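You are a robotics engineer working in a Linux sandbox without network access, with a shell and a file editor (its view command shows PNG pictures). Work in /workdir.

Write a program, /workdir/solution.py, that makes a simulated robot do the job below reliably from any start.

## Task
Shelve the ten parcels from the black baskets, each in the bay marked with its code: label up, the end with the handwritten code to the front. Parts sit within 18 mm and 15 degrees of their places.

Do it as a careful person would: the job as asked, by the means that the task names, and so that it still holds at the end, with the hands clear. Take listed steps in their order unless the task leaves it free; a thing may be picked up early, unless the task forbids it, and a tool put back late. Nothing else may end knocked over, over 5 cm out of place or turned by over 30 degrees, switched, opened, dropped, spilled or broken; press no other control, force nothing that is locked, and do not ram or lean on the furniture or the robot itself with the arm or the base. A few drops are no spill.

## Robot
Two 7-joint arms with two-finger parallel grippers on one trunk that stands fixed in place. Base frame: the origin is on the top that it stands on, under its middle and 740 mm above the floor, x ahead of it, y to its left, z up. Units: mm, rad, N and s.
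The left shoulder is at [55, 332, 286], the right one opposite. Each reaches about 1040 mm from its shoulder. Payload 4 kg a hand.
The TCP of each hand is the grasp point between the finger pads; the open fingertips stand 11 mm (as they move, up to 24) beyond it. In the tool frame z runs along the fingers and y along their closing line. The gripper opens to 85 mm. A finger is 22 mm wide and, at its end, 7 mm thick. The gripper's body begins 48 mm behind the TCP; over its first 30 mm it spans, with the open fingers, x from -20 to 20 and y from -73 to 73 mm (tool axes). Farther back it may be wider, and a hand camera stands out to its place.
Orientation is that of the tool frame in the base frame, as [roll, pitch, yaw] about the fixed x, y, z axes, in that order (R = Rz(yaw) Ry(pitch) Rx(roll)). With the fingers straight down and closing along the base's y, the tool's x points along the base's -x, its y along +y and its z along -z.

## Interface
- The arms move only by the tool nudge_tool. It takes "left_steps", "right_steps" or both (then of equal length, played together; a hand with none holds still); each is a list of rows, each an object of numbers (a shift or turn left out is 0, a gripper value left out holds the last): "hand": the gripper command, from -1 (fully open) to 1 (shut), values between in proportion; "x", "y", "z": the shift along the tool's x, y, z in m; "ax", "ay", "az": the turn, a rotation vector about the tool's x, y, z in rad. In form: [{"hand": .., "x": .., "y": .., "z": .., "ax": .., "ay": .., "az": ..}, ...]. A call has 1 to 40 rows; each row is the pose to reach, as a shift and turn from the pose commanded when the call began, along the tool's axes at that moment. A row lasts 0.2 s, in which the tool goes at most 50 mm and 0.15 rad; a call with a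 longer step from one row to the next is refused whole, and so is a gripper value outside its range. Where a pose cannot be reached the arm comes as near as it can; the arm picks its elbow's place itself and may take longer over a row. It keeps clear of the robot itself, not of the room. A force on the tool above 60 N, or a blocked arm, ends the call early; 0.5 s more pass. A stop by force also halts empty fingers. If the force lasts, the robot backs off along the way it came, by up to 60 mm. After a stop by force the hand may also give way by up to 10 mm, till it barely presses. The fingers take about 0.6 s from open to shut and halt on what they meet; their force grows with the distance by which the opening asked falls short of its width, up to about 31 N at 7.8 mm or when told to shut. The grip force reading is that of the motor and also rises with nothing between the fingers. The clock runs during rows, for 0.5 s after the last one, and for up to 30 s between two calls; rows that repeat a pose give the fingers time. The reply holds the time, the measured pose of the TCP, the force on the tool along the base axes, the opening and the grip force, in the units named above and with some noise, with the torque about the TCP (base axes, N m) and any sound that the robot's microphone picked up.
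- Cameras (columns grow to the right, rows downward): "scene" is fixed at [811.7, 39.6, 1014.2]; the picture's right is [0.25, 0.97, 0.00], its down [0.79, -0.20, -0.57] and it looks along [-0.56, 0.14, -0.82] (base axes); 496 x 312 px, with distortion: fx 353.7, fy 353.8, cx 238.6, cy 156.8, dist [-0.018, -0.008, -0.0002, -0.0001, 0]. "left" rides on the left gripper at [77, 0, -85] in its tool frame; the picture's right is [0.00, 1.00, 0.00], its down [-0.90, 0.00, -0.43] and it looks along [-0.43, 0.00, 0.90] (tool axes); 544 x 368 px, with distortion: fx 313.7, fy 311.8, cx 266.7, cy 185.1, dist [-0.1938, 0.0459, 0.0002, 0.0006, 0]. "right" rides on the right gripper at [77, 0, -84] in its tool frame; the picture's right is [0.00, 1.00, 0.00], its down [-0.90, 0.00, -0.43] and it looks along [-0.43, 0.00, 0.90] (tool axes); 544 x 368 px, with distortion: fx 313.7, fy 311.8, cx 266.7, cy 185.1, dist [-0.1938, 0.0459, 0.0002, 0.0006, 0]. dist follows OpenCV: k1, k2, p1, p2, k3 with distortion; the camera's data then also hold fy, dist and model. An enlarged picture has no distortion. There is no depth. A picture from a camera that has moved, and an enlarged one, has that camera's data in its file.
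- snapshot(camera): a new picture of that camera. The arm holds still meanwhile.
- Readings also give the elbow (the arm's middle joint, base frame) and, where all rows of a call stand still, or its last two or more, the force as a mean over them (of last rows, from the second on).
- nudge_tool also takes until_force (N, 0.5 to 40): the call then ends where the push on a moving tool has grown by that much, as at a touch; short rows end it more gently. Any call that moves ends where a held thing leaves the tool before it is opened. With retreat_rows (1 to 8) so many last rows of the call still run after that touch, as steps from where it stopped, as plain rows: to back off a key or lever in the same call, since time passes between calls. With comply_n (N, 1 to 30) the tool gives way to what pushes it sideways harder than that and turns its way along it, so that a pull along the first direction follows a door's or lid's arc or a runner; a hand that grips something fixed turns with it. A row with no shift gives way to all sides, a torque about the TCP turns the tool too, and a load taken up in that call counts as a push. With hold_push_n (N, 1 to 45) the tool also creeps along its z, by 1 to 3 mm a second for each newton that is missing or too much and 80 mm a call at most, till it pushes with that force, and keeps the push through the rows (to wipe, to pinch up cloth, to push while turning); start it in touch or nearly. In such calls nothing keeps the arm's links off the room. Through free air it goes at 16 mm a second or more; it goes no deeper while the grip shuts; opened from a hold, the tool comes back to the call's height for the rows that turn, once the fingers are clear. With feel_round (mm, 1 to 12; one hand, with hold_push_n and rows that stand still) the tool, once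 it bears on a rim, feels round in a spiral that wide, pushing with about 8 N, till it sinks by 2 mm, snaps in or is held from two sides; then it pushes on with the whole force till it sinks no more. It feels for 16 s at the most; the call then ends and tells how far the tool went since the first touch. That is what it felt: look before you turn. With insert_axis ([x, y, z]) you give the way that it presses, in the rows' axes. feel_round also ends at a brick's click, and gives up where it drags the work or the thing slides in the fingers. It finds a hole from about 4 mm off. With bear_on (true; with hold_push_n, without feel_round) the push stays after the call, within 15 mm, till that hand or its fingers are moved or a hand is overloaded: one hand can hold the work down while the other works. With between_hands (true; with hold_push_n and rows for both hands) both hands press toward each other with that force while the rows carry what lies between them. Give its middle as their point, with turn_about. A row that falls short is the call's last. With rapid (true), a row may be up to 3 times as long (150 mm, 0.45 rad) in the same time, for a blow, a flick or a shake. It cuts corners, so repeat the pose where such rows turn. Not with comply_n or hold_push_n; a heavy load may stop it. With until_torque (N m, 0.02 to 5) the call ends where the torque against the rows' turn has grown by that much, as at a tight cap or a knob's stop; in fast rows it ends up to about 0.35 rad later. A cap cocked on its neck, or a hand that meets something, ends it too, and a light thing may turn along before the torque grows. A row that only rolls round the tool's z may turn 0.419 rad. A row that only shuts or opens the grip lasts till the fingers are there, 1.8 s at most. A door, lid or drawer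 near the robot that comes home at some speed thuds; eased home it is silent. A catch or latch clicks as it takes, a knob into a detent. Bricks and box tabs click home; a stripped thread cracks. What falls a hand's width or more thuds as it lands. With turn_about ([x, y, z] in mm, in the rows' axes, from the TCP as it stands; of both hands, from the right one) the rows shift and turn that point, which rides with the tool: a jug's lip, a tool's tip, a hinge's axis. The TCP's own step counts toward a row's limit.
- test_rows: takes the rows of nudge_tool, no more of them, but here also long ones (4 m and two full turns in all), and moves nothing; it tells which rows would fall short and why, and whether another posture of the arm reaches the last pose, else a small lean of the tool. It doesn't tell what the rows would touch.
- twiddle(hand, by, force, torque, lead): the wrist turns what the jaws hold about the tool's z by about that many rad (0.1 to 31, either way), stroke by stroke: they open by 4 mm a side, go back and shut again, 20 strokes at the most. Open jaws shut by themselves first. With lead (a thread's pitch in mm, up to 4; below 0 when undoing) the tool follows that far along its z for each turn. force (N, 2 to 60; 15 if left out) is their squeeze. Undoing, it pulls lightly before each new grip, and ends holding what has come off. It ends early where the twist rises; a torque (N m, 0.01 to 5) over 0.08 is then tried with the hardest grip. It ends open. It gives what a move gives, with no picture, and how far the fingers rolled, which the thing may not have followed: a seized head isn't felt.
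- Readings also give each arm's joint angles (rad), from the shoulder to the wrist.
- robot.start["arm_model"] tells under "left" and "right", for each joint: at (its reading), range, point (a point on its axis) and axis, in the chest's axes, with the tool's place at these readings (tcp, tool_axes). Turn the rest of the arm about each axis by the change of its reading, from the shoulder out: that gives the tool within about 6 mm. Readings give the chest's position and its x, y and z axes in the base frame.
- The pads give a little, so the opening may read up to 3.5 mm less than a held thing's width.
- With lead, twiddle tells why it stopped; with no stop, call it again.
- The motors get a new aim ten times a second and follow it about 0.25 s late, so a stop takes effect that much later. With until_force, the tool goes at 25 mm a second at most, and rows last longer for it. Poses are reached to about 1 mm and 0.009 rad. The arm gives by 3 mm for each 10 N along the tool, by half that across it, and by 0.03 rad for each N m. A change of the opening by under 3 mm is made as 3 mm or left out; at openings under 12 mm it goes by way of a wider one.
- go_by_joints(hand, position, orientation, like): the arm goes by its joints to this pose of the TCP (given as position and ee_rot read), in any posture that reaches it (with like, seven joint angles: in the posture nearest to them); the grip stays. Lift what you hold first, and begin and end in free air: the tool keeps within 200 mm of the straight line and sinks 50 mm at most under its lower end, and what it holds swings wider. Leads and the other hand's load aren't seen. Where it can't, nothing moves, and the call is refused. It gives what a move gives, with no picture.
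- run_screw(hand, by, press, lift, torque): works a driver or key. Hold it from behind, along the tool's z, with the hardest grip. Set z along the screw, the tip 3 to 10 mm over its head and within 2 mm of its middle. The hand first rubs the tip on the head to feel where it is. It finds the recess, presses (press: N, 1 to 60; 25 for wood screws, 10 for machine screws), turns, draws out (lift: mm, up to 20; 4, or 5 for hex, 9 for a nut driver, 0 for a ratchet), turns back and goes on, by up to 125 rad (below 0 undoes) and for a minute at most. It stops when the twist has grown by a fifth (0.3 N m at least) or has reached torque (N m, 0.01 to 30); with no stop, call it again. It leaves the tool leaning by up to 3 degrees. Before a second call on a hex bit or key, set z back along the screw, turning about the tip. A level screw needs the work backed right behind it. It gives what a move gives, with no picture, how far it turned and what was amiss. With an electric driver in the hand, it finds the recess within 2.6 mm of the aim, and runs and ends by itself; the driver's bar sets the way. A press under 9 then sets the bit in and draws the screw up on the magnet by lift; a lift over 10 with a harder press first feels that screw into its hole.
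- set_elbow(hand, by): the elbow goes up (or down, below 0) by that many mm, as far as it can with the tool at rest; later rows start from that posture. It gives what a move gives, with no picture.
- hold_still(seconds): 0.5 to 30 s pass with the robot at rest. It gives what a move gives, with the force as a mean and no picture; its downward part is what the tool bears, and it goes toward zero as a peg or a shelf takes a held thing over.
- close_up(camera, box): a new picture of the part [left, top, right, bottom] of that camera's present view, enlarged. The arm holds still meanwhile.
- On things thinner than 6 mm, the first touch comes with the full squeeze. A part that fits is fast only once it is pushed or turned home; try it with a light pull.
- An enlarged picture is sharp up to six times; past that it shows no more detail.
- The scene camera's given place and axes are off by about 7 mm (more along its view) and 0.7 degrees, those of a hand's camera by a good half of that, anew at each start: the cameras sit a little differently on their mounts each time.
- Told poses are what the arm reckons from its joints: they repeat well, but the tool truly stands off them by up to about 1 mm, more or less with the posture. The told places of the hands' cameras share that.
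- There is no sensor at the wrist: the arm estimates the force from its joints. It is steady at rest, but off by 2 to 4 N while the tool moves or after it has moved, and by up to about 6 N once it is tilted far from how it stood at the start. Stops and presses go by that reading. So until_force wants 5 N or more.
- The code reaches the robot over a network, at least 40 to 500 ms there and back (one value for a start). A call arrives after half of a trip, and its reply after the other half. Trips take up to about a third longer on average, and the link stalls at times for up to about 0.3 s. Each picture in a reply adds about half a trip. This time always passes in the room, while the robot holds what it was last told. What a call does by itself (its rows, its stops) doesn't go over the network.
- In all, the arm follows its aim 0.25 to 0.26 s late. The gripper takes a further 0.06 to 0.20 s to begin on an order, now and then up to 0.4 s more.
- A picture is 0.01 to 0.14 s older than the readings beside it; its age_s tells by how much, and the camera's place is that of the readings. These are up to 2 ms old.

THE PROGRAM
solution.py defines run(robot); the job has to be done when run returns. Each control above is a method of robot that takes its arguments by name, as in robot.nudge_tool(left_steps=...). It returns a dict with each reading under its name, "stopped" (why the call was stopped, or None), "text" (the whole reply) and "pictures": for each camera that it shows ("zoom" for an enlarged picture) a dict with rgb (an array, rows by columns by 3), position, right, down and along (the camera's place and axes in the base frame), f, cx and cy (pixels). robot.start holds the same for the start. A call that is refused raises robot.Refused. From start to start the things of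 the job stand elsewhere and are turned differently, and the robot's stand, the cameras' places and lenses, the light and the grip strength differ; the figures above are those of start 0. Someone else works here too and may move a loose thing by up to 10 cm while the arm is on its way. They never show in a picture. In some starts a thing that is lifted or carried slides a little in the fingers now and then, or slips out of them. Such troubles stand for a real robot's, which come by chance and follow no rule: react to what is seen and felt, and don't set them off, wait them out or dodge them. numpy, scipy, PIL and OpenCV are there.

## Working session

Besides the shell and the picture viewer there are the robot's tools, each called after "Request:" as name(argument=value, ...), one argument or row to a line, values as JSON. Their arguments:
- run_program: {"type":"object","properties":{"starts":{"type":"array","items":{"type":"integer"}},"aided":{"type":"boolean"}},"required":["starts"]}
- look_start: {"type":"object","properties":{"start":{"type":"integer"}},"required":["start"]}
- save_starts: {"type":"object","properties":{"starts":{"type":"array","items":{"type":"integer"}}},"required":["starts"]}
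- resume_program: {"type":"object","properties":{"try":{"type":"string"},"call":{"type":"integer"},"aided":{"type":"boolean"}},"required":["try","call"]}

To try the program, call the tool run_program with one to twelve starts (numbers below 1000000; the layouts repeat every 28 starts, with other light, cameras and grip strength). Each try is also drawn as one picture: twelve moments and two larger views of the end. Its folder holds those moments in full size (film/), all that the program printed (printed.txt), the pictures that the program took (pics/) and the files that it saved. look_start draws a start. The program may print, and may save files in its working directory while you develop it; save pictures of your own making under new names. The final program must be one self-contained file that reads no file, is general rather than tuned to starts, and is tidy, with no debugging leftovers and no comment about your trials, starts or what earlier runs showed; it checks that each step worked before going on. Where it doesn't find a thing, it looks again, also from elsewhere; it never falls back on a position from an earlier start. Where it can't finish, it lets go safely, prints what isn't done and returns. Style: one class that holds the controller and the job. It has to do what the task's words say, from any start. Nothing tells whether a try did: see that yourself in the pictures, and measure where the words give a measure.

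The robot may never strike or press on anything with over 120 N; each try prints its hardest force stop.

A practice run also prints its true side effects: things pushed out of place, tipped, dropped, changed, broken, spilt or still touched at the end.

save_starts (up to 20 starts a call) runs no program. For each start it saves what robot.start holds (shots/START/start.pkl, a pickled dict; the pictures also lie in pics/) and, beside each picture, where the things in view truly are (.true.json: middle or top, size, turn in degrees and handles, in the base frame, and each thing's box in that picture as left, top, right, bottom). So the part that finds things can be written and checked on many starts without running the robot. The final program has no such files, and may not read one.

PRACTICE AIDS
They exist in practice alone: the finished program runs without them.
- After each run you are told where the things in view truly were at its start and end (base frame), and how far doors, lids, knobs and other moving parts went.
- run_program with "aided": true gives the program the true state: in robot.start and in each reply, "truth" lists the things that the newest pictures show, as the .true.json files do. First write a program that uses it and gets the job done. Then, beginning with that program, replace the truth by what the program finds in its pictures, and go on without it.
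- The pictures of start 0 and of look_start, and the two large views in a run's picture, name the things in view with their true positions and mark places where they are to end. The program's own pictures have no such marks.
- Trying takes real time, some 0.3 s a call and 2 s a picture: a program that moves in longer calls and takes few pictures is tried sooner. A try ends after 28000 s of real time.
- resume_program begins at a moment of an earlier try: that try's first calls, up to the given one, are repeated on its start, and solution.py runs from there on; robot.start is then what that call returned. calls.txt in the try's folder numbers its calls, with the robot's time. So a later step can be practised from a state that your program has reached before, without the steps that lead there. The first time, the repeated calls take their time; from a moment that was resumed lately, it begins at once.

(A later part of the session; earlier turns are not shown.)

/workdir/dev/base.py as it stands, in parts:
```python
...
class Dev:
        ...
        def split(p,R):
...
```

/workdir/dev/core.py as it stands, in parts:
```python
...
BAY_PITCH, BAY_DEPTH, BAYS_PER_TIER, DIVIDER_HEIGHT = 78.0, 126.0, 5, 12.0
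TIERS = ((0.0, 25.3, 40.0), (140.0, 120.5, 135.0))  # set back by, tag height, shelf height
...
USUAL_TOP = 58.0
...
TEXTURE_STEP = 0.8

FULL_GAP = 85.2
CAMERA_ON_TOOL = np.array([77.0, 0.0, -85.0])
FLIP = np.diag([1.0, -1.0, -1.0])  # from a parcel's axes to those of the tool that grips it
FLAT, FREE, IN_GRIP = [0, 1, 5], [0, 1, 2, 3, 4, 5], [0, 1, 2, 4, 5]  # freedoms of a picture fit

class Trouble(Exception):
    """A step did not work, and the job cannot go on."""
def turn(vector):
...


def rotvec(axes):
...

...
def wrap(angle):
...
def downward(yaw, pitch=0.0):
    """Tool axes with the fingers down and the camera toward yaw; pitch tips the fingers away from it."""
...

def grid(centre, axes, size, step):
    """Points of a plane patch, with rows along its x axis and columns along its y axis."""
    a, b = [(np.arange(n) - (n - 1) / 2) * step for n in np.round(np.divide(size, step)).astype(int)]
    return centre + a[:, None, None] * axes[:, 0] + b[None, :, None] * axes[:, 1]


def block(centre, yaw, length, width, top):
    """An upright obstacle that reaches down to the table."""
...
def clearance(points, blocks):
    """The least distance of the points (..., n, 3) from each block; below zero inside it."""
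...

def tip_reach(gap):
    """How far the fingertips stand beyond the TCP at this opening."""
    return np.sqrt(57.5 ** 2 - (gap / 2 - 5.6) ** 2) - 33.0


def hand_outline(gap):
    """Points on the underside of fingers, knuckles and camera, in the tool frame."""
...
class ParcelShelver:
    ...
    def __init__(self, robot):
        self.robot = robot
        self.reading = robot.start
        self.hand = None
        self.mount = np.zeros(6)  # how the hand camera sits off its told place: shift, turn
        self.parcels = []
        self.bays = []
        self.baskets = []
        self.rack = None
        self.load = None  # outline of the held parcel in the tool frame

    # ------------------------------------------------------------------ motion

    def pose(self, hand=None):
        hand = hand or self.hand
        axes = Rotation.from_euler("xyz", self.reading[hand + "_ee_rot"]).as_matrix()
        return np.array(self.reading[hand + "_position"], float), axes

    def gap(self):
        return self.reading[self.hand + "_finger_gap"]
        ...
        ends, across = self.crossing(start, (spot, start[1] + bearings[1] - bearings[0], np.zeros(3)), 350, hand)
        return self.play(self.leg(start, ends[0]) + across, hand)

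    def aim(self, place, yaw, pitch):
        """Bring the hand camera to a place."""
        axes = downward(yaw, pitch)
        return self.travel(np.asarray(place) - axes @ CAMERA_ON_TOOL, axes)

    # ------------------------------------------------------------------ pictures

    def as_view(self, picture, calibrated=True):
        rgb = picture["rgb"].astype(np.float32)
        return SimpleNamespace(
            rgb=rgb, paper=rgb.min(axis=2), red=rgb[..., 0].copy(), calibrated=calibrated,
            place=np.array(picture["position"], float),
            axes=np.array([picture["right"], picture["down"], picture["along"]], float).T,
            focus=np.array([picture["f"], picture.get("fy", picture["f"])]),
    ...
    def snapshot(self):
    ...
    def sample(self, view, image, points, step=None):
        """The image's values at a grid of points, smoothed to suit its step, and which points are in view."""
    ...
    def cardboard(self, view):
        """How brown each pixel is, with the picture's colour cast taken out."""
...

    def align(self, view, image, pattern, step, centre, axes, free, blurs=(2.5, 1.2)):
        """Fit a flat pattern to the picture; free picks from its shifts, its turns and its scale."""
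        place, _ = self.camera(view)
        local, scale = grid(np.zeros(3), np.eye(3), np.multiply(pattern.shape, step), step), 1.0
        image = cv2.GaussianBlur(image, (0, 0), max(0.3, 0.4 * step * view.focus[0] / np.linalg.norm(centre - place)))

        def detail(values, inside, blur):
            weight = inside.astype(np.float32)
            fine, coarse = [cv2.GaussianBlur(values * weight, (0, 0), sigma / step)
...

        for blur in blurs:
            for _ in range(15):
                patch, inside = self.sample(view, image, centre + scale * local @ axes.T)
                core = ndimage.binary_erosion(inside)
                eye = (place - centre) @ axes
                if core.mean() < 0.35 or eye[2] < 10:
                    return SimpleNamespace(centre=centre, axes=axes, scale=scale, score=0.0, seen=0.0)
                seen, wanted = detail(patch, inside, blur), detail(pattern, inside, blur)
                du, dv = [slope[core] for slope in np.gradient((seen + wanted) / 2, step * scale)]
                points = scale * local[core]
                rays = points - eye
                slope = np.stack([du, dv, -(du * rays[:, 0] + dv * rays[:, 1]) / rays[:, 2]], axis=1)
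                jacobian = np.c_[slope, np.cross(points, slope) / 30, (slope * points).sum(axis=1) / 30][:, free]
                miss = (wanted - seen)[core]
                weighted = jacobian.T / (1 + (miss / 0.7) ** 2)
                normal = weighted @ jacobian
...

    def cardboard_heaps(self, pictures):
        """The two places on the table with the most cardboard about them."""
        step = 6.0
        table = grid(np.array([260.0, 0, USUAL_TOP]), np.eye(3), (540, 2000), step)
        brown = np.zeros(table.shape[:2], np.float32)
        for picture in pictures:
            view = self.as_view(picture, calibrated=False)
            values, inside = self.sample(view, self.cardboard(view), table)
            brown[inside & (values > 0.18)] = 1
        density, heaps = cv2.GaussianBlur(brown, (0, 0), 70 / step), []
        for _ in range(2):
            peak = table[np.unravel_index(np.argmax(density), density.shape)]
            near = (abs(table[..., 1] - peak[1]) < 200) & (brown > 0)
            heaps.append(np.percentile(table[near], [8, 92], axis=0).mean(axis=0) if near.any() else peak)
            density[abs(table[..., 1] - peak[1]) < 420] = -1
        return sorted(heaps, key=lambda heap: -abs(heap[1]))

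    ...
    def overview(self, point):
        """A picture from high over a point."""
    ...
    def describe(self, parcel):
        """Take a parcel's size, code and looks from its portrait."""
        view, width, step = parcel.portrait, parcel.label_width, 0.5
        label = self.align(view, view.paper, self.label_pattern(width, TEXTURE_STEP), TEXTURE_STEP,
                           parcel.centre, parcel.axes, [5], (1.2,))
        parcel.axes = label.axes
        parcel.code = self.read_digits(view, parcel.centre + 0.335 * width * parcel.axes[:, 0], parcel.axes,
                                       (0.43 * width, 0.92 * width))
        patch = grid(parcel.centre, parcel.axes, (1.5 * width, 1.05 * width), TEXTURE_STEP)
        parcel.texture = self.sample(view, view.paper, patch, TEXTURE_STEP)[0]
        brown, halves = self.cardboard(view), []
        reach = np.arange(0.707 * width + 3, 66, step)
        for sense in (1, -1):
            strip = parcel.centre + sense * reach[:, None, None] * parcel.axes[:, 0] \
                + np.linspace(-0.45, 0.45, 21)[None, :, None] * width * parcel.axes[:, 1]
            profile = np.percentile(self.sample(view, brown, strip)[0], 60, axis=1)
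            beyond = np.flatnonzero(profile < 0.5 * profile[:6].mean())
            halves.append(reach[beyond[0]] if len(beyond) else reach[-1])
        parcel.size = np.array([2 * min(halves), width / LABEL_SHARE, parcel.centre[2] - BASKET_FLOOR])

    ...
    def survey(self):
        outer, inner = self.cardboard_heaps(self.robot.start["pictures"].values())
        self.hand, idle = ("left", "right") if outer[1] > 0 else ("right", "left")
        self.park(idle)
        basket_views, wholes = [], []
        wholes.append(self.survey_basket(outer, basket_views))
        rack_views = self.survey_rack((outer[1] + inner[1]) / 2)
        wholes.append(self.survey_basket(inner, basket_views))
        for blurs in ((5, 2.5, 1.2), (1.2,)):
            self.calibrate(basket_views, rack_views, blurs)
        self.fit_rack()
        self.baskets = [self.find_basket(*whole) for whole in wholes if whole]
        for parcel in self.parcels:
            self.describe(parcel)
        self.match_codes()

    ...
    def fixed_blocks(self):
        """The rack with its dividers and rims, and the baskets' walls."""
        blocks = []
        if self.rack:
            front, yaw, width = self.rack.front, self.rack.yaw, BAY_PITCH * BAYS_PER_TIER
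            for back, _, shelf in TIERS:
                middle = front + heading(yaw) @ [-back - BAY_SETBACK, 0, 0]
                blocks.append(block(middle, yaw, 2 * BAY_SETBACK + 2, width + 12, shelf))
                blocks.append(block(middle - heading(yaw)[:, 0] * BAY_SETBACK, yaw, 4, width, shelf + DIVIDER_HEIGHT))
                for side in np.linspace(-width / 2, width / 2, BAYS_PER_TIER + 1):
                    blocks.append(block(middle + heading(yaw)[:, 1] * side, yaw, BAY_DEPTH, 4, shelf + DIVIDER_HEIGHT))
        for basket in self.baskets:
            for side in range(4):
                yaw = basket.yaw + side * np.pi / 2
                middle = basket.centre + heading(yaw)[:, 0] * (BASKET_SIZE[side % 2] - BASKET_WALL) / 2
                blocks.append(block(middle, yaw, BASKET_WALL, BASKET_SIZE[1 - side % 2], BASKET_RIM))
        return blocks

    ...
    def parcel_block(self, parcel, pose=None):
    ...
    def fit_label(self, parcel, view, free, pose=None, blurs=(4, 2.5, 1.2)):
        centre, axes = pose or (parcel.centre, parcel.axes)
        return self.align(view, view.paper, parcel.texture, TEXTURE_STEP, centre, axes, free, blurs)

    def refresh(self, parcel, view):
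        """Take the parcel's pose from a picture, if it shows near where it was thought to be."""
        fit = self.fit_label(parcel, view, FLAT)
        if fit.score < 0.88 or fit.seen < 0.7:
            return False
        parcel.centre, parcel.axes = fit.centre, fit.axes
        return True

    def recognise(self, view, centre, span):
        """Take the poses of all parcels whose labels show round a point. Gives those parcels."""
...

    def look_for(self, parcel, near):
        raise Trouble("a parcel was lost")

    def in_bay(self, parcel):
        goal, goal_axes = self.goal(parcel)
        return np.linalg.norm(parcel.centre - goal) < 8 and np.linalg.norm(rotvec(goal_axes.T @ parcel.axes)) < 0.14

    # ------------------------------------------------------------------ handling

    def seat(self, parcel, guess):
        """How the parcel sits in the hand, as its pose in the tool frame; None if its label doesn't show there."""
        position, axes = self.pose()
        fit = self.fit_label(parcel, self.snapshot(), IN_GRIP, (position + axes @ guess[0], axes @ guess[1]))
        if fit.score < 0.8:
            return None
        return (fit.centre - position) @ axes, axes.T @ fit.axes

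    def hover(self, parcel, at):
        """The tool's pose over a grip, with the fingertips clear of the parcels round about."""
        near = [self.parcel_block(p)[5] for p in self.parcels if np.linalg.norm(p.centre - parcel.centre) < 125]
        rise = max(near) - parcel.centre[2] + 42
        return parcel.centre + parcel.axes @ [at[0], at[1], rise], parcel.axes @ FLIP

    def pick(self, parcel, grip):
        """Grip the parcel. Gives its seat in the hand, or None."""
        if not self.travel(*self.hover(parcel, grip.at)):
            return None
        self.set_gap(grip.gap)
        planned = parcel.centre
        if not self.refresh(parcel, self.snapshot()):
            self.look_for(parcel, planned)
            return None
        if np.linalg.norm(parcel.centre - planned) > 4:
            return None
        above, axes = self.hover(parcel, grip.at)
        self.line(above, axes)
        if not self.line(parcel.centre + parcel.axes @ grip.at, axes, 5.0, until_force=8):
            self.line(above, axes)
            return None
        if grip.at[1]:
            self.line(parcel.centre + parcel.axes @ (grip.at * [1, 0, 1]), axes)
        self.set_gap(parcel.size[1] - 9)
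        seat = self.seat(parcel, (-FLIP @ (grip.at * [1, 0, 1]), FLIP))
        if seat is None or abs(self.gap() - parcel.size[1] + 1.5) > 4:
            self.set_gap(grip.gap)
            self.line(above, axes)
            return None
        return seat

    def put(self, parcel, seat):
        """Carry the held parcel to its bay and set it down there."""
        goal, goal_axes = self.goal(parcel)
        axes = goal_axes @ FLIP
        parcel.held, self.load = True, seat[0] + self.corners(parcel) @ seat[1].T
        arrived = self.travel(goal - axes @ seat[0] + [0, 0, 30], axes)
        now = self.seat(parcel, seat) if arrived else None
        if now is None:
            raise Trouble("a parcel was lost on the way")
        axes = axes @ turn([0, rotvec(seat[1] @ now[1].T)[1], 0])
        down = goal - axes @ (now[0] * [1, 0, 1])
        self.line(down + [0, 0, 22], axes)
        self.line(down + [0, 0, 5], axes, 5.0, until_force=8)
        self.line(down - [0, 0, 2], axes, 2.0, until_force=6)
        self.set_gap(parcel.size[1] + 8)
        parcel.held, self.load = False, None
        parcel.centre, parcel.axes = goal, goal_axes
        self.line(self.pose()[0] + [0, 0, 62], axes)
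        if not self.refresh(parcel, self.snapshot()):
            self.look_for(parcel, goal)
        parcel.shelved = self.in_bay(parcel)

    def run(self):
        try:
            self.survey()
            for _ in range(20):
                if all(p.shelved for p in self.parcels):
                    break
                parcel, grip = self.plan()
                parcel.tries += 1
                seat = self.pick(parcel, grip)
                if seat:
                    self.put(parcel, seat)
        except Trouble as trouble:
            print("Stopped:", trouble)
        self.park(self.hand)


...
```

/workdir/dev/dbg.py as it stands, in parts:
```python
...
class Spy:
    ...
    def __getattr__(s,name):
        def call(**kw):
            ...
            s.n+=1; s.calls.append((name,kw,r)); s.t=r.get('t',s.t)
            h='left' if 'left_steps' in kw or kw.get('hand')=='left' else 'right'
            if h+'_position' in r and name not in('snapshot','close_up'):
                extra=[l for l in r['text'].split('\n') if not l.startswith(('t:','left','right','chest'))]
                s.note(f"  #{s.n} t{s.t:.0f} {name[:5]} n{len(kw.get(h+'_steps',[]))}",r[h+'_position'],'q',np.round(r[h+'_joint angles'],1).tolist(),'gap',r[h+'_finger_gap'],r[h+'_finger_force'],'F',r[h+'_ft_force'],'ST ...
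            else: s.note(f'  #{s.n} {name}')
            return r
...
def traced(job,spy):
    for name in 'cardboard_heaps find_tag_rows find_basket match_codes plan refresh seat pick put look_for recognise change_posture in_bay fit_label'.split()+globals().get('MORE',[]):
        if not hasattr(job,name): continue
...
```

```bash
cd /workdir && python3 - <<'E'
s=open('dev/core.py').read()
a=s.index("    # ------------------------------------------------------------------ motion")
b=s.index("    # ------------------------------------------------------------------ pictures")
s=s[:a]+'''    # ------------------------------------------------------------------ the arm

    def pose(self):
        axes = Rotation.from_euler("xyz", self.reading[self.hand + "_ee_rot"]).as_matrix()
        return np.array(self.reading[self.hand + "_position"], float), axes

    def gap(self):
        return self.reading[self.hand + "_finger_gap"]

    def joints(self):
        return np.array(self.reading[self.hand + "_joint angles"], float)

    def model(self):
        return self.robot.start["arm_model"][self.hand]

    def arm_foot(self):
        return np.array(self.model()["point"][0][:2])

    def bearing(self, point):
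        return np.arctan2(*(point[:2] - self.arm_foot())[::-1])

    def is_at(self, position, axes):
        here, here_axes = self.pose()
        return np.linalg.norm(here - position) < 4 and np.linalg.norm(rotvec(here_axes.T @ axes)) < 0.04

    def kinematics(self, joints):
        """The tool's pose, the elbow's place and the tool's Jacobian at these joint angles."""
        model = self.model()
        axes, shift, hinges = np.eye(3), np.array(self.robot.start["chest position"], float), []
        for angle, at, point, axis in zip(joints, model["at"], model["point"], model["axis"]):
            hinges.append((axes @ point + shift, axes @ axis))
            step = turn(np.multiply(axis, angle - at))
            shift, axes = shift + axes @ (point - step @ point), axes @ step
        position, (points, directions) = axes @ model["tcp"] + shift, np.swapaxes(hinges, 0, 1)
        return SimpleNamespace(position=position, axes=axes @ np.transpose(model["tool_axes"]), elbow=points[3],
                               jacobian=np.c_[np.cross(directions, position - points), 300 * directions].T)

    def posture(self, position, axes):
        """Joint angles for a pose, with the elbow up as far as the joints' ranges allow; None if out of reach."""
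        def misses(joints):
            arm = self.kinematics(joints)
            return np.r_[arm.position - position, 300 * rotvec(arm.axes @ axes.T), 2 * joints[2]]

        def slopes(joints):
            return np.vstack([self.kinematics(joints).jacobian, 2 * np.eye(7)[2]])

        low, high = np.transpose(self.model()["range"])
        spare = np.array([0.05, 0.05, 0.05, 0.0, 0.05, 0.0, 0.25])
        found = []
        for roll in (-2.0, 0.0, 2.0):
            seed = [self.bearing(position) * self.model()["axis"][0][2], 0.3, 0, 1.6, 0, 1.2, roll]
            fit = optimize.least_squares(misses, np.clip(seed, low + 0.3, high - 0.3), slopes,
                                         (low + spare, high - spare), max_nfev=40)
            if np.linalg.norm(fit.fun[:6]) < 2 and self.kinematics(fit.x).elbow[0] > ELBOW_LIMIT:
                found.append(fit.x)
        return min(found, key=lambda joints: abs(joints[2]) + 0.1 * abs(joints[6]), default=None)

    def follows_well(self, poses, twist):
        """Whether the arm, moving its joints as little as it can, follows a path with the elbow up and forward."""
        joints, (low, high) = self.joints(), np.transpose(self.model()["range"])
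        rear = min(ELBOW_LIMIT, self.kinematics(joints).elbow[0] - 5)
        for position, axes in poses:
            for share in (1 / 3, 1 / 2, 1):
                arm = self.kinematics(joints)
                miss = np.r_[position - arm.position, 300 * rotvec(axes @ arm.axes.T)]
                joints = joints + share * np.linalg.pinv(arm.jacobian) @ miss
            if arm.elbow[0] < rear or np.any(joints < low) or np.any(joints > high):
                return False
        return abs(joints[2]) < twist and low[6] + 0.2 < joints[6] < high[6] - 0.2

    # ------------------------------------------------------------------ motion

    def play(self, poses, **options):
        """Run through the poses, one a row. True if nothing stopped the arm."""
        while poses:
            here, here_axes = self.pose()
            rows = []
            for position, axes in poses[:40]:
                swing = rotvec(here_axes.T @ axes)
                if rows and np.linalg.norm(swing) > 2.8:
                    break
                values = [*(here_axes.T @ (position - here) / 1000), *swing]
                rows.append(dict(zip(("x", "y", "z", "ax", "ay", "az"), map(float, values))))
            poses = poses[len(rows):]
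            try:
                self.reading = self.robot.nudge_tool(**{self.hand + "_steps": rows}, **options)
            except self.robot.Refused:
                return False
            if self.reading["stopped"]:
                return False
        return True

    def set_gap(self, gap):
        command = float(np.clip(1 - 2 * gap / FULL_GAP, -1, 1))
        self.reading = self.robot.nudge_tool(**{self.hand + "_steps": [{"hand": command}]})

    def unwound(self, position, axes, near):
        """A pose as (position, yaw, lean), with the yaw counted within half a turn of near."""
        yaw = near + wrap(2 * np.arctan2(*Rotation.from_matrix(axes @ FLIP).as_quat()[2:]) - near)
        return position, yaw, rotvec(downward(yaw).T @ axes)

    def leg(self, start, end, stride=34.0):
        """Eased poses from one (position, yaw, lean) to the next."""
        (p0, yaw0, lean0), (p1, yaw1, lean1) = start, end
        swing = abs(yaw1 - yaw0) + np.linalg.norm(lean1 - lean0)
        count = int(max(np.linalg.norm(p1 - p0) / stride, swing / 0.115)) + 2
        share = np.cumsum(np.minimum(1, np.minimum(np.arange(count) + 1, count - np.arange(count)) / 2))
        return [(p0 + (p1 - p0) * t, downward(yaw0 + (yaw1 - yaw0) * t) @ turn(lean0 + (lean1 - lean0) * t))
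                for t in share / share[-1]]

    def line(self, position, axes, stride=34.0, **options):
        """Go straight to a pose near by."""
        start = self.unwound(*self.pose(), 0.0)
        return self.play(self.leg(start, self.unwound(position, axes, start[1]), stride), **options)

    def crossing(self, start, end):
        """The level part of a journey; it swings wide of the arm's own foot."""
        foot = self.arm_foot()
        least = min(200.0, *[np.linalg.norm(p[0][:2] - foot) for p in (start, end)])
        for stride in (34.0, 24.0, 14.0):
            poses = self.leg(start, end, stride)
            for position, _ in poses:
                out = position[:2] - foot
                position[:2] = foot + out * max(1, least / np.linalg.norm(out))
            if np.linalg.norm(np.diff([p for p, _ in poses], axis=0), axis=1).max() < 46:
                break
        return poses

    def travel(self, position, axes):
        """Go up as far as the things on the way ask, across, and down to a pose."""
        here, here_axes = self.pose()
        sense = -np.sign(np.dot(self.model()["axis"][6], self.model()["tool_axes"][2]))
        start = self.unwound(here, here_axes, self.bearing(here) + sense * self.joints()[6])
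        end = self.unwound(position, axes, self.bearing(position))
        outline = np.vstack([hand_outline(self.gap()), self.load])
        blocks = self.fixed_blocks() + [self.parcel_block(p) for p in self.parcels if not p.held]
        for height in np.arange(min(here[2], position[2], 300), 310, 10):
            first, last = [(raised(p[0], height), *p[1:]) for p in (start, end)]
            across = self.crossing(first, last)
            if clearance(np.vstack([p + outline @ a.T for p, a in across]), blocks).min() > 14:
                break
        poses = (self.leg(start, first) if height > here[2] + 1 else []) + across \\
            + (self.leg(last, end) if height > position[2] + 1 else [])
        if self.follows_well(poses, 1.6 if len(self.load) else 0.6):
            return self.play(poses) and self.is_at(position, axes)
        height = max(b[5] for b in blocks) + 55 - min((outline @ a[2]).min() for a in (here_axes, axes))
        return self.swing(position, axes, height)

    def swing(self, position, axes, height):
        """Reach a pose by the joints, from a height that clears everything; this puts the elbow up again."""
        here, here_axes = self.pose()
        above = raised(position, height)
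        joints = self.posture(above, axes)
        if joints is None or here[2] < height - 2 and not self.line(raised(here, height), here_axes):
            return False
        try:
            self.reading = self.robot.go_by_joints(
                hand=self.hand, position=above.tolist(), like=joints.tolist(),
                orientation=Rotation.from_matrix(axes).as_euler("xyz").tolist())
        except self.robot.Refused:
            return False
        if self.reading["stopped"]:
            return False
        return self.is_at(position, axes) or self.line(position, axes) and self.is_at(position, axes)

    def park(self):
        """Take the hand out to its own side, high over everything."""
        spot = np.r_[self.arm_foot() + [160, np.sign(self.arm_foot()[1]) * 330], 380]
        return self.travel(spot, downward(0.5 * self.bearing(spot)))

    def aim(self, place, yaw, pitch):
        """Bring the hand camera to a place."""
        axes = downward(yaw, pitch)
        return self.travel(np.asarray(place) - axes @ CAMERA_ON_TOOL, axes)

'''+s[b:]
s=s.replace('''        self.load = None  # outline of the held parcel in the tool frame''','''        self.load = NO_LOAD  # outline of the held parcel in the tool frame''')
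s=s.replace('''FULL_GAP = 85.2
''','''FULL_GAP = 85.2
ELBOW_LIMIT = -105.0  # the elbow stays ahead of this x, off the wall behind the robot
NO_LOAD = np.empty((0, 3))
''')
s=s.replace('''def grid(centre''','''def raised(position, height):
    return np.array([position[0], position[1], max(position[2], height)])


def grid(centre''',1)
s=s.replace('''def tip_reach(gap):''','''def print_on(patch):
    """A label's print, with light and shadow taken out."""
    paper = cv2.morphologyEx(patch, cv2.MORPH_CLOSE, np.ones((9, 9), np.uint8))
    return (patch + 10) / (cv2.GaussianBlur(paper, (0, 0), 1) + 10)


def tip_reach(gap):''',1)
s=s.replace("def align(self, view, image, pattern, step, centre, axes, free, blurs=(2.5, 1.2)):","def align(self, view, image, pattern, step, centre, axes, free, blurs=(2.5, 1.2), prepare=np.asarray):")
s=s.replace("seen, wanted = detail(patch, inside, blur), detail(pattern, inside, blur)","seen, wanted = detail(prepare(patch), inside, blur), detail(pattern, inside, blur)")
s=s.replace('''        patch = grid(parcel.centre, parcel.axes, (1.5 * width, 1.05 * width), TEXTURE_STEP)
        parcel.texture = self.sample(view, view.paper, patch, TEXTURE_STEP)[0]
''','''        patch = grid(parcel.centre, parcel.axes, (1.37 * width, 0.92 * width), TEXTURE_STEP)
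        parcel.texture = print_on(self.sample(view, view.paper, patch, TEXTURE_STEP)[0])
''')
s=s.replace("return self.align(view, view.paper, parcel.texture, TEXTURE_STEP, centre, axes, free, blurs)","return self.align(view, view.paper, parcel.texture, TEXTURE_STEP, centre, axes, free, blurs, print_on)")
# heaps
a=s.index("    def cardboard_heaps");b=s.index("        density, heaps =")
s=s[:a]+'''    def cardboard_heaps(self, pictures):
        """The two places on the table with the most cardboard next to white paper and black plastic."""
        step = 6.0
        table = grid(np.array([260.0, 0, USUAL_TOP]), np.eye(3), (540, 2000), step)
        masks = np.zeros((3, *table.shape[:2]), np.float32)
        for picture in pictures:
            view = self.as_view(picture, calibrated=False)
            bright = view.rgb.max(axis=2)
            for mask, image in zip(masks, (self.cardboard(view) - 0.18, view.paper - 1.2 * np.median(view.paper),
                                           0.4 * np.median(bright) - bright)):
                values, inside = self.sample(view, image, table)
                mask[inside & (values > 0)] = 1
        brown = masks[0] * np.prod([cv2.dilate(mask, np.ones((9, 9))) for mask in masks[1:]], axis=0)
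'''+s[b:]
s=s.replace('''        self.hand, idle = ("left", "right") if outer[1] > 0 else ("right", "left")
        self.park(idle)
''','''        self.hand, working = ("right", "left") if outer[1] > 0 else ("left", "right")
        self.park()
        self.hand = working
''')
s=s.replace('''        """The rack with its dividers and rims, and the baskets' walls."""
        blocks = []
        if self.rack:''','''        """The foot of the robot's mast, the rack with its dividers and rims, and the baskets' walls."""
        blocks = [block((0, 0), 0.0, *MAST_FOOT)]
        if not self.rack:
            blocks.append(block((280, 0), 0.0, 500, 2000, TIERS[-1][2] + DIVIDER_HEIGHT))
        else:''')
s=s.replace("NO_LOAD = np","MAST_FOOT = (156.0, 56.0, 102.0)\nNO_LOAD = np")
s=s.replace("        self.park(self.hand)\n","        self.park()\n")
s=s.replace("parcel.held, self.load = False, None","parcel.held, self.load = False, NO_LOAD")
a=s.index("    def look_for(");b=s.index("    def in_bay(")
s=s[:a]+'''    def look_for(self, parcel, near):
        self.set_gap(FULL_GAP)
        for point in [near] + [b.centre for b in self.baskets] + [self.rack.front - [130, 0, 0]]:
            view = self.overview(point)
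            for height in (USUAL_TOP, 125, 185):
                if any(p is parcel for p in self.recognise(view, np.array([*point[:2], height]), 250)):
                    return
        raise Trouble("a parcel was lost")

'''+s[b:]
a=s.index("    def seat(");b=s.index("    def hover(")
s=s[:a]+'''    def seat(self, parcel):
        """How the parcel sits in the hand, as its pose in the tool frame; None if its label doesn't show there."""
        view, (position, axes), hits = self.snapshot(), self.pose(), []
        image, pattern = [cv2.GaussianBlur(a, (0, 0), 1.2) for a in (view.paper, parcel.texture)]
        size = np.multiply(pattern.shape, TEXTURE_STEP) + [80, 4]
        for pitch, height in itertools.product(np.radians(range(-48, 49, 8)), range(-18, 27, 4)):
            plane = axes @ FLIP @ turn([0, pitch, 0])
            centre = position + plane[:, 2] * height
            strip = print_on(self.sample(view, image, grid(centre, plane, size, TEXTURE_STEP))[0])
            score = cv2.matchTemplate(cv2.GaussianBlur(strip, (0, 0), 1.2), pattern, cv2.TM_CCOEFF_NORMED)
            peak = np.unravel_index(score.argmax(), score.shape) - (np.array(score.shape) - 1) / 2
            hits.append((score.max(), centre + plane[:, :2] @ peak * TEXTURE_STEP, plane))
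        fit = self.fit_label(parcel, view, IN_GRIP, max(hits, key=lambda hit: hit[0])[1:], (2, 1.2))
        if fit.score < 0.85:
            return None
        return (fit.centre - position) @ axes, axes.T @ fit.axes

'''+s[b:]
s=s.replace("seat = self.seat(parcel, (-FLIP @ (grip.at * [1, 0, 1]), FLIP))","seat = self.seat(parcel)")
s=s.replace('''        now = self.seat(parcel, seat) if arrived else None
        if now is None:
            raise Trouble("a parcel was lost on the way")
''','''        now = self.seat(parcel)
        if now is None or not arrived:
            parcel.held, self.load = False, NO_LOAD
            return self.look_for(parcel, self.pose()[0])
''')
s=s.replace("if fit.score < 0.88 or fit.seen < 0.7:","if fit.score < 0.92 or fit.seen < 0.7:")
s=s.replace("for _ in range(20):\n                if all","for _ in range(16):\n                if all")
open('dev/core.py','w').write(s)
d=open('dev/dbg.py').read()
d=d.replace("change_posture in_bay fit_label","swing in_bay").replace("'hand')=='left'","'hand')=='left'")
d=d.replace("extra=[l for l in r['text'].split('\\n') if not l.startswith(('t:','left','right','chest'))]","extra=[l for l in r['text'].split('\\n') if not l.startswith(('t:','left_','right_','chest','stopped')) and 'joints allow' not in l]")
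d=d.replace("'gap',r[h+'_finger_gap']","'ex',r[h+'_elbow'][0],'gap',r[h+'_finger_gap']")
open('dev/dbg.py','w').write(d)
E
cat dev/core.py dev/dbg.py > solution.py; python3 -c "import solution"
```

```text
(no output)
```

Request:
run_program(
  starts=[0,9,13,27],
)

```text
start 0: the program ran to its end; ended at 387 s after 217 calls; force stops 0; side effects: none; picture: runs/013_start0/film.png
truly, at the start (base frame, mm): coded parcel middle [404.0, -163.0, 35.0], turned -101.0 degrees; coded parcel middle [407.0, -81.0, 28.0], turned -93.0 degrees; coded parcel middle [290.0, -130.0, 39.0], turned -177.0 degrees; coded parcel middle [193.0, -165.0, 32.0], turned 101.0 degrees; coded parcel middle [176.0, -82.0, 27.0], turned 88.0 degrees; coded parcel middle [362.0, 601.0, 37.0], turned -79.0 degrees; coded parcel middle [349.0, 693.0, 33.0], turned 95.0 degrees; coded parcel middle [240.0, 627.0, 30.0], turned 12.0 degrees; coded parcel middle [134.0, 566.0, 36.0], turned 102.0 degrees; coded parcel middle [119.0, 657.0, 26.0], turned -85.0 degrees; sorting basket middle [240.0, 629.0, 17.0], turned 99.0 degrees; sorting basket middle [290.0, -128.0, 17.0], turned 90.0 degrees
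truly, at the end (base frame, mm): coded parcel middle [220.0, 249.0, 166.0], turned 90.0 degrees; coded parcel middle [361.0, 405.0, 64.0], turned 91.0 degrees; coded parcel middle [358.0, 172.0, 75.0], turned 89.0 degrees; coded parcel middle [223.0, 94.0, 163.0], turned 90.0 degrees; coded parcel middle [358.0, 250.0, 63.0], turned 91.0 degrees; coded parcel middle [220.0, 406.0, 168.0], turned 90.0 degrees; coded parcel middle [361.0, 95.0, 69.0], turned 89.0 degrees; coded parcel middle [219.0, 171.0, 161.0], turned 91.0 degrees; coded parcel middle [361.0, 328.0, 72.0], turned 90.0 degrees; coded parcel middle [221.0, 328.0, 157.0], turned 88.0 degrees; sorting basket middle [240.0, 629.0, 17.0], turned 99.0 degrees; label feeder middle [194.0, -925.0, 38.0], turned 90.0 degrees
shelved 10 tries 11

start 9: the program ran to its end; ended at 368 s after 231 calls; force stops 0; side effects: none; picture: runs/013_start9/film.png
truly, at the start (base frame, mm): coded parcel middle [315.0, -768.0, 35.0], turned 100.0 degrees; coded parcel middle [305.0, -675.0, 28.0], turned -85.0 degrees; coded parcel middle [196.0, -741.0, 39.0], turned -169.0 degrees; coded parcel middle [90.0, -801.0, 32.0], turned -78.0 degrees; coded parcel middle [76.0, -709.0, 27.0], turned 96.0 degrees; coded parcel middle [365.0, -21.0, 37.0], turned 67.0 degrees; coded parcel middle [387.0, 80.0, 33.0], turned 98.0 degrees; coded parcel middle [266.0, -11.0, 30.0], turned -172.0 degrees; coded parcel middle [172.0, -66.0, 36.0], turned 108.0 degrees; coded parcel middle [158.0, 34.0, 26.0], turned -82.0 degrees; sorting basket middle [195.0, -739.0, 17.0], turned 98.0 degrees; sorting basket middle [281.0, 11.0, 17.0], turned 102.0 degrees
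truly, at the end (base frame, mm): coded parcel middle [217.0, -349.0, 166.0], turned 89.0 degrees; coded parcel middle [357.0, -193.0, 64.0], turned 91.0 degrees; coded parcel middle [358.0, -427.0, 75.0], turned 89.0 degrees; coded parcel middle [222.0, -506.0, 163.0], turned 89.0 degrees; coded parcel middle [358.0, -350.0, 63.0], turned 90.0 degrees; coded parcel middle [218.0, -194.0, 168.0], turned 90.0 degrees; coded parcel middle [360.0, -505.0, 69.0], turned 90.0 degrees; coded parcel middle [217.0, -428.0, 161.0], turned 91.0 degrees; coded parcel middle [358.0, -271.0, 72.0], turned 90.0 degrees; coded parcel middle [220.0, -272.0, 157.0], turned 90.0 degrees; sorting basket middle [195.0, -739.0, 17.0], turned 98.0 degrees
shelved 10 tries 12

start 13: the program ran to its end; ended at 408 s after 215 calls; force stops 0; side effects: none; picture: runs/013_start13/film.png
truly, at the start (base frame, mm): coded parcel middle [374.0, -179.0, 35.0], turned 82.0 degrees; coded parcel middle [393.0, -88.0, 28.0], turned -103.0 degrees; coded parcel middle [269.0, -118.0, 39.0], turned 173.0 degrees; coded parcel middle [150.0, -143.0, 32.0], turned -96.0 degrees; coded parcel middle [165.0, -51.0, 27.0], turned 78.0 degrees; coded parcel middle [343.0, 562.0, 37.0], turned -87.0 degrees; coded parcel middle [343.0, 655.0, 33.0], turned 87.0 degrees; coded parcel middle [215.0, 598.0, 30.0], turned 176.0 degrees; coded parcel middle [113.0, 560.0, 36.0], turned 94.0 degrees; coded parcel middle [110.0, 653.0, 26.0], turned -93.0 degrees; sorting basket middle [226.0, 607.0, 17.0], turned 91.0 degrees; sorting basket middle [269.0, -116.0, 17.0], turned 80.0 degrees
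truly, at the end (base frame, mm): coded parcel middle [218.0, 250.0, 166.0], turned 90.0 degrees; coded parcel middle [361.0, 406.0, 64.0], turned 91.0 degrees; coded parcel middle [358.0, 173.0, 75.0], turned 90.0 degrees; coded parcel middle [220.0, 95.0, 163.0], turned 89.0 degrees; coded parcel middle [356.0, 250.0, 63.0], turned 91.0 degrees; coded parcel middle [219.0, 406.0, 168.0], turned 90.0 degrees; coded parcel middle [359.0, 94.0, 69.0], turned 88.0 degrees; coded parcel middle [217.0, 172.0, 161.0], turned 91.0 degrees; coded parcel middle [358.0, 328.0, 72.0], turned 90.0 degrees; coded parcel middle [220.0, 328.0, 157.0], turned 89.0 degrees; sorting basket middle [226.0, 607.0, 17.0], turned 91.0 degrees; label feeder middle [194.0, -925.0, 38.0], turned 90.0 degrees
shelved 10 tries 10

start 27: the program ran to its end; ended at 414 s after 228 calls; force stops 0; side effects: none; picture: runs/013_start27/film.png
truly, at the start (base frame, mm): coded parcel middle [382.0, -756.0, 35.0], turned 99.0 degrees; coded parcel middle [374.0, -664.0, 28.0], turned -86.0 degrees; coded parcel middle [263.0, -727.0, 39.0], turned -170.0 degrees; coded parcel middle [156.0, -784.0, 32.0], turned -79.0 degrees; coded parcel middle [145.0, -692.0, 27.0], turned 95.0 degrees; coded parcel middle [387.0, -21.0, 37.0], turned -81.0 degrees; coded parcel middle [378.0, 71.0, 33.0], turned 93.0 degrees; coded parcel middle [266.0, 10.0, 30.0], turned 10.0 degrees; coded parcel middle [158.0, -47.0, 36.0], turned 100.0 degrees; coded parcel middle [147.0, 45.0, 26.0], turned -87.0 degrees; sorting basket middle [266.0, 12.0, 17.0], turned 97.0 degrees; sorting basket middle [263.0, -725.0, 17.0], turned 97.0 degrees
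truly, at the end (base frame, mm): coded parcel middle [219.0, -350.0, 166.0], turned 88.0 degrees; coded parcel middle [359.0, -194.0, 64.0], turned 91.0 degrees; coded parcel middle [358.0, -428.0, 75.0], turned 89.0 degrees; coded parcel middle [220.0, -505.0, 163.0], turned 89.0 degrees; coded parcel middle [359.0, -350.0, 63.0], turned 89.0 degrees; coded parcel middle [220.0, -193.0, 168.0], turned 90.0 degrees; coded parcel middle [359.0, -505.0, 69.0], turned 88.0 degrees; coded parcel middle [218.0, -427.0, 161.0], turned 90.0 degrees; coded parcel middle [360.0, -271.0, 72.0], turned 90.0 degrees; coded parcel middle [223.0, -272.0, 157.0], turned 90.0 degrees; sorting basket middle [263.0, -725.0, 17.0], turned 97.0 degrees
shelved 10 tries 12
```

```bash
cd /workdir; cat > tmp/ev.py <<'E'
import sys,re,glob
for d in sorted(glob.glob(f'/workdir/runs/{sys.argv[1]}_*')):
    L=open(d+'/trace.txt').read().split('\n');print('==',d.split('/')[-1],'min elbow x',min(float(m) for m in re.findall(r' ex (\S+)',' '.join(L))),'swings',sum(l.startswith('swing') for l in L),[l for l in L if l.startswith('match_codes')])
    first=None
    for i,l in enumerate(L):
        bad=('STOP' in l and 'as much as was asked' not in l) or 'REFUSED' in l or re.match(r'(refresh|swing|in_bay).*False',l) or re.match(r'(pick|seat).*-> None',l) or l.startswith(('look_for','Trace')) or 'out of reach' in l or 'leant' in l or 'sound' in l or 'heard' in l or 'thud' in l
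        if bad: print(i,l[:int(sys.argv[2]) if len(sys.argv)>2 else 150])
        m=re.match(r'seat P(\S-\S).*-> \(\[(.*?)\] R\[(.*?)\]',l)
        if m:
            v=eval('['+m[2]+','+m[3]+']')
            if first and first[0]==m[1] and max(abs(a-b) for a,b in zip([*v[:3],v[4]],[*first[1][:3],first[1][4]]))>2.5: print(i,'  slid',m[1],first[1],v)
            first=(m[1],v)
E
python3 tmp/ev.py 013
```

```text
== 013_start0 min elbow x -89.0 swings 9 ['match_codes -> 0.99']
169   REFUSED go_by_joints it found no way there; nothing moved
170 swing -> False
171 pick P4-1[193.3, -165.4, 60.1]R[0.0, 0.0, 12.5] -> None
== 013_start13 min elbow x -71.0 swings 10 ['match_codes -> 0.97']
== 013_start27 min elbow x -68.8 swings 10 ['match_codes -> 0.97']
73 refresh P7-3[144.5, -692.3, 49.3]R[0.0, 0.0, 2.6] -> False
78 look_for P7-3[158.0, -718.8, 49.0]R[0.0, 0.0, 3.6] -> None
79 pick P7-3[158.0, -718.8, 49.0]R[0.0, 0.0, 3.6] -> None
287 pick P4-3[377.3, -758.1, 58.8]R[0.0, 0.0, 10.3] -> None
== 013_start9 min elbow x -80.3 swings 8 ['match_codes -> 0.98']
82   slid 7-3 [-0.8, -0.6, -8.1, -180.0, -0.6, -0.0] [-1.2, -0.7, 2.8, 180.0, -0.6, 1.9]
97 refresh P4-1[91.2, -802.1, 58.9]R[0.0, 0.0, -165.8] -> False
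102 look_for P4-1[104.7, -720.4, 56.9]R[0.0, 0.0, -166.4] -> None
103 pick P4-1[104.7, -720.4, 56.9]R[0.0, 0.0, -166.4] -> None
145   slid 4-4 [-1.1, -0.8, -3.0, -180.0, -0.6, -0.1] [-1.2, -0.8, 10.8, -180.0, -2.0, -2.3]
266   slid 4-2 [-1.1, 0.3, -7.9, -180.0, 0.1, 0.5] [-1.6, 0.3, 2.7, -180.0, 0.3, 1.5]
314   #210 t334 nudge n31 [104.8, -720.1, 205.3] q [-1.3, 0.3, 0.2, 1.8, -0.1, 1.0, -1.4] ex 87.0 gap 38.9 0.1 F [3.0, 1.1, -0.7] STOP stopped in row 6 (r
316 seat P4-1[105.1, -720.4, 56.9]R[0.0, 0.0, -166.2] -> None
321 look_for P4-1[107.6, -720.3, 57.6]R[0.0, 0.0, -161.4] -> None
```

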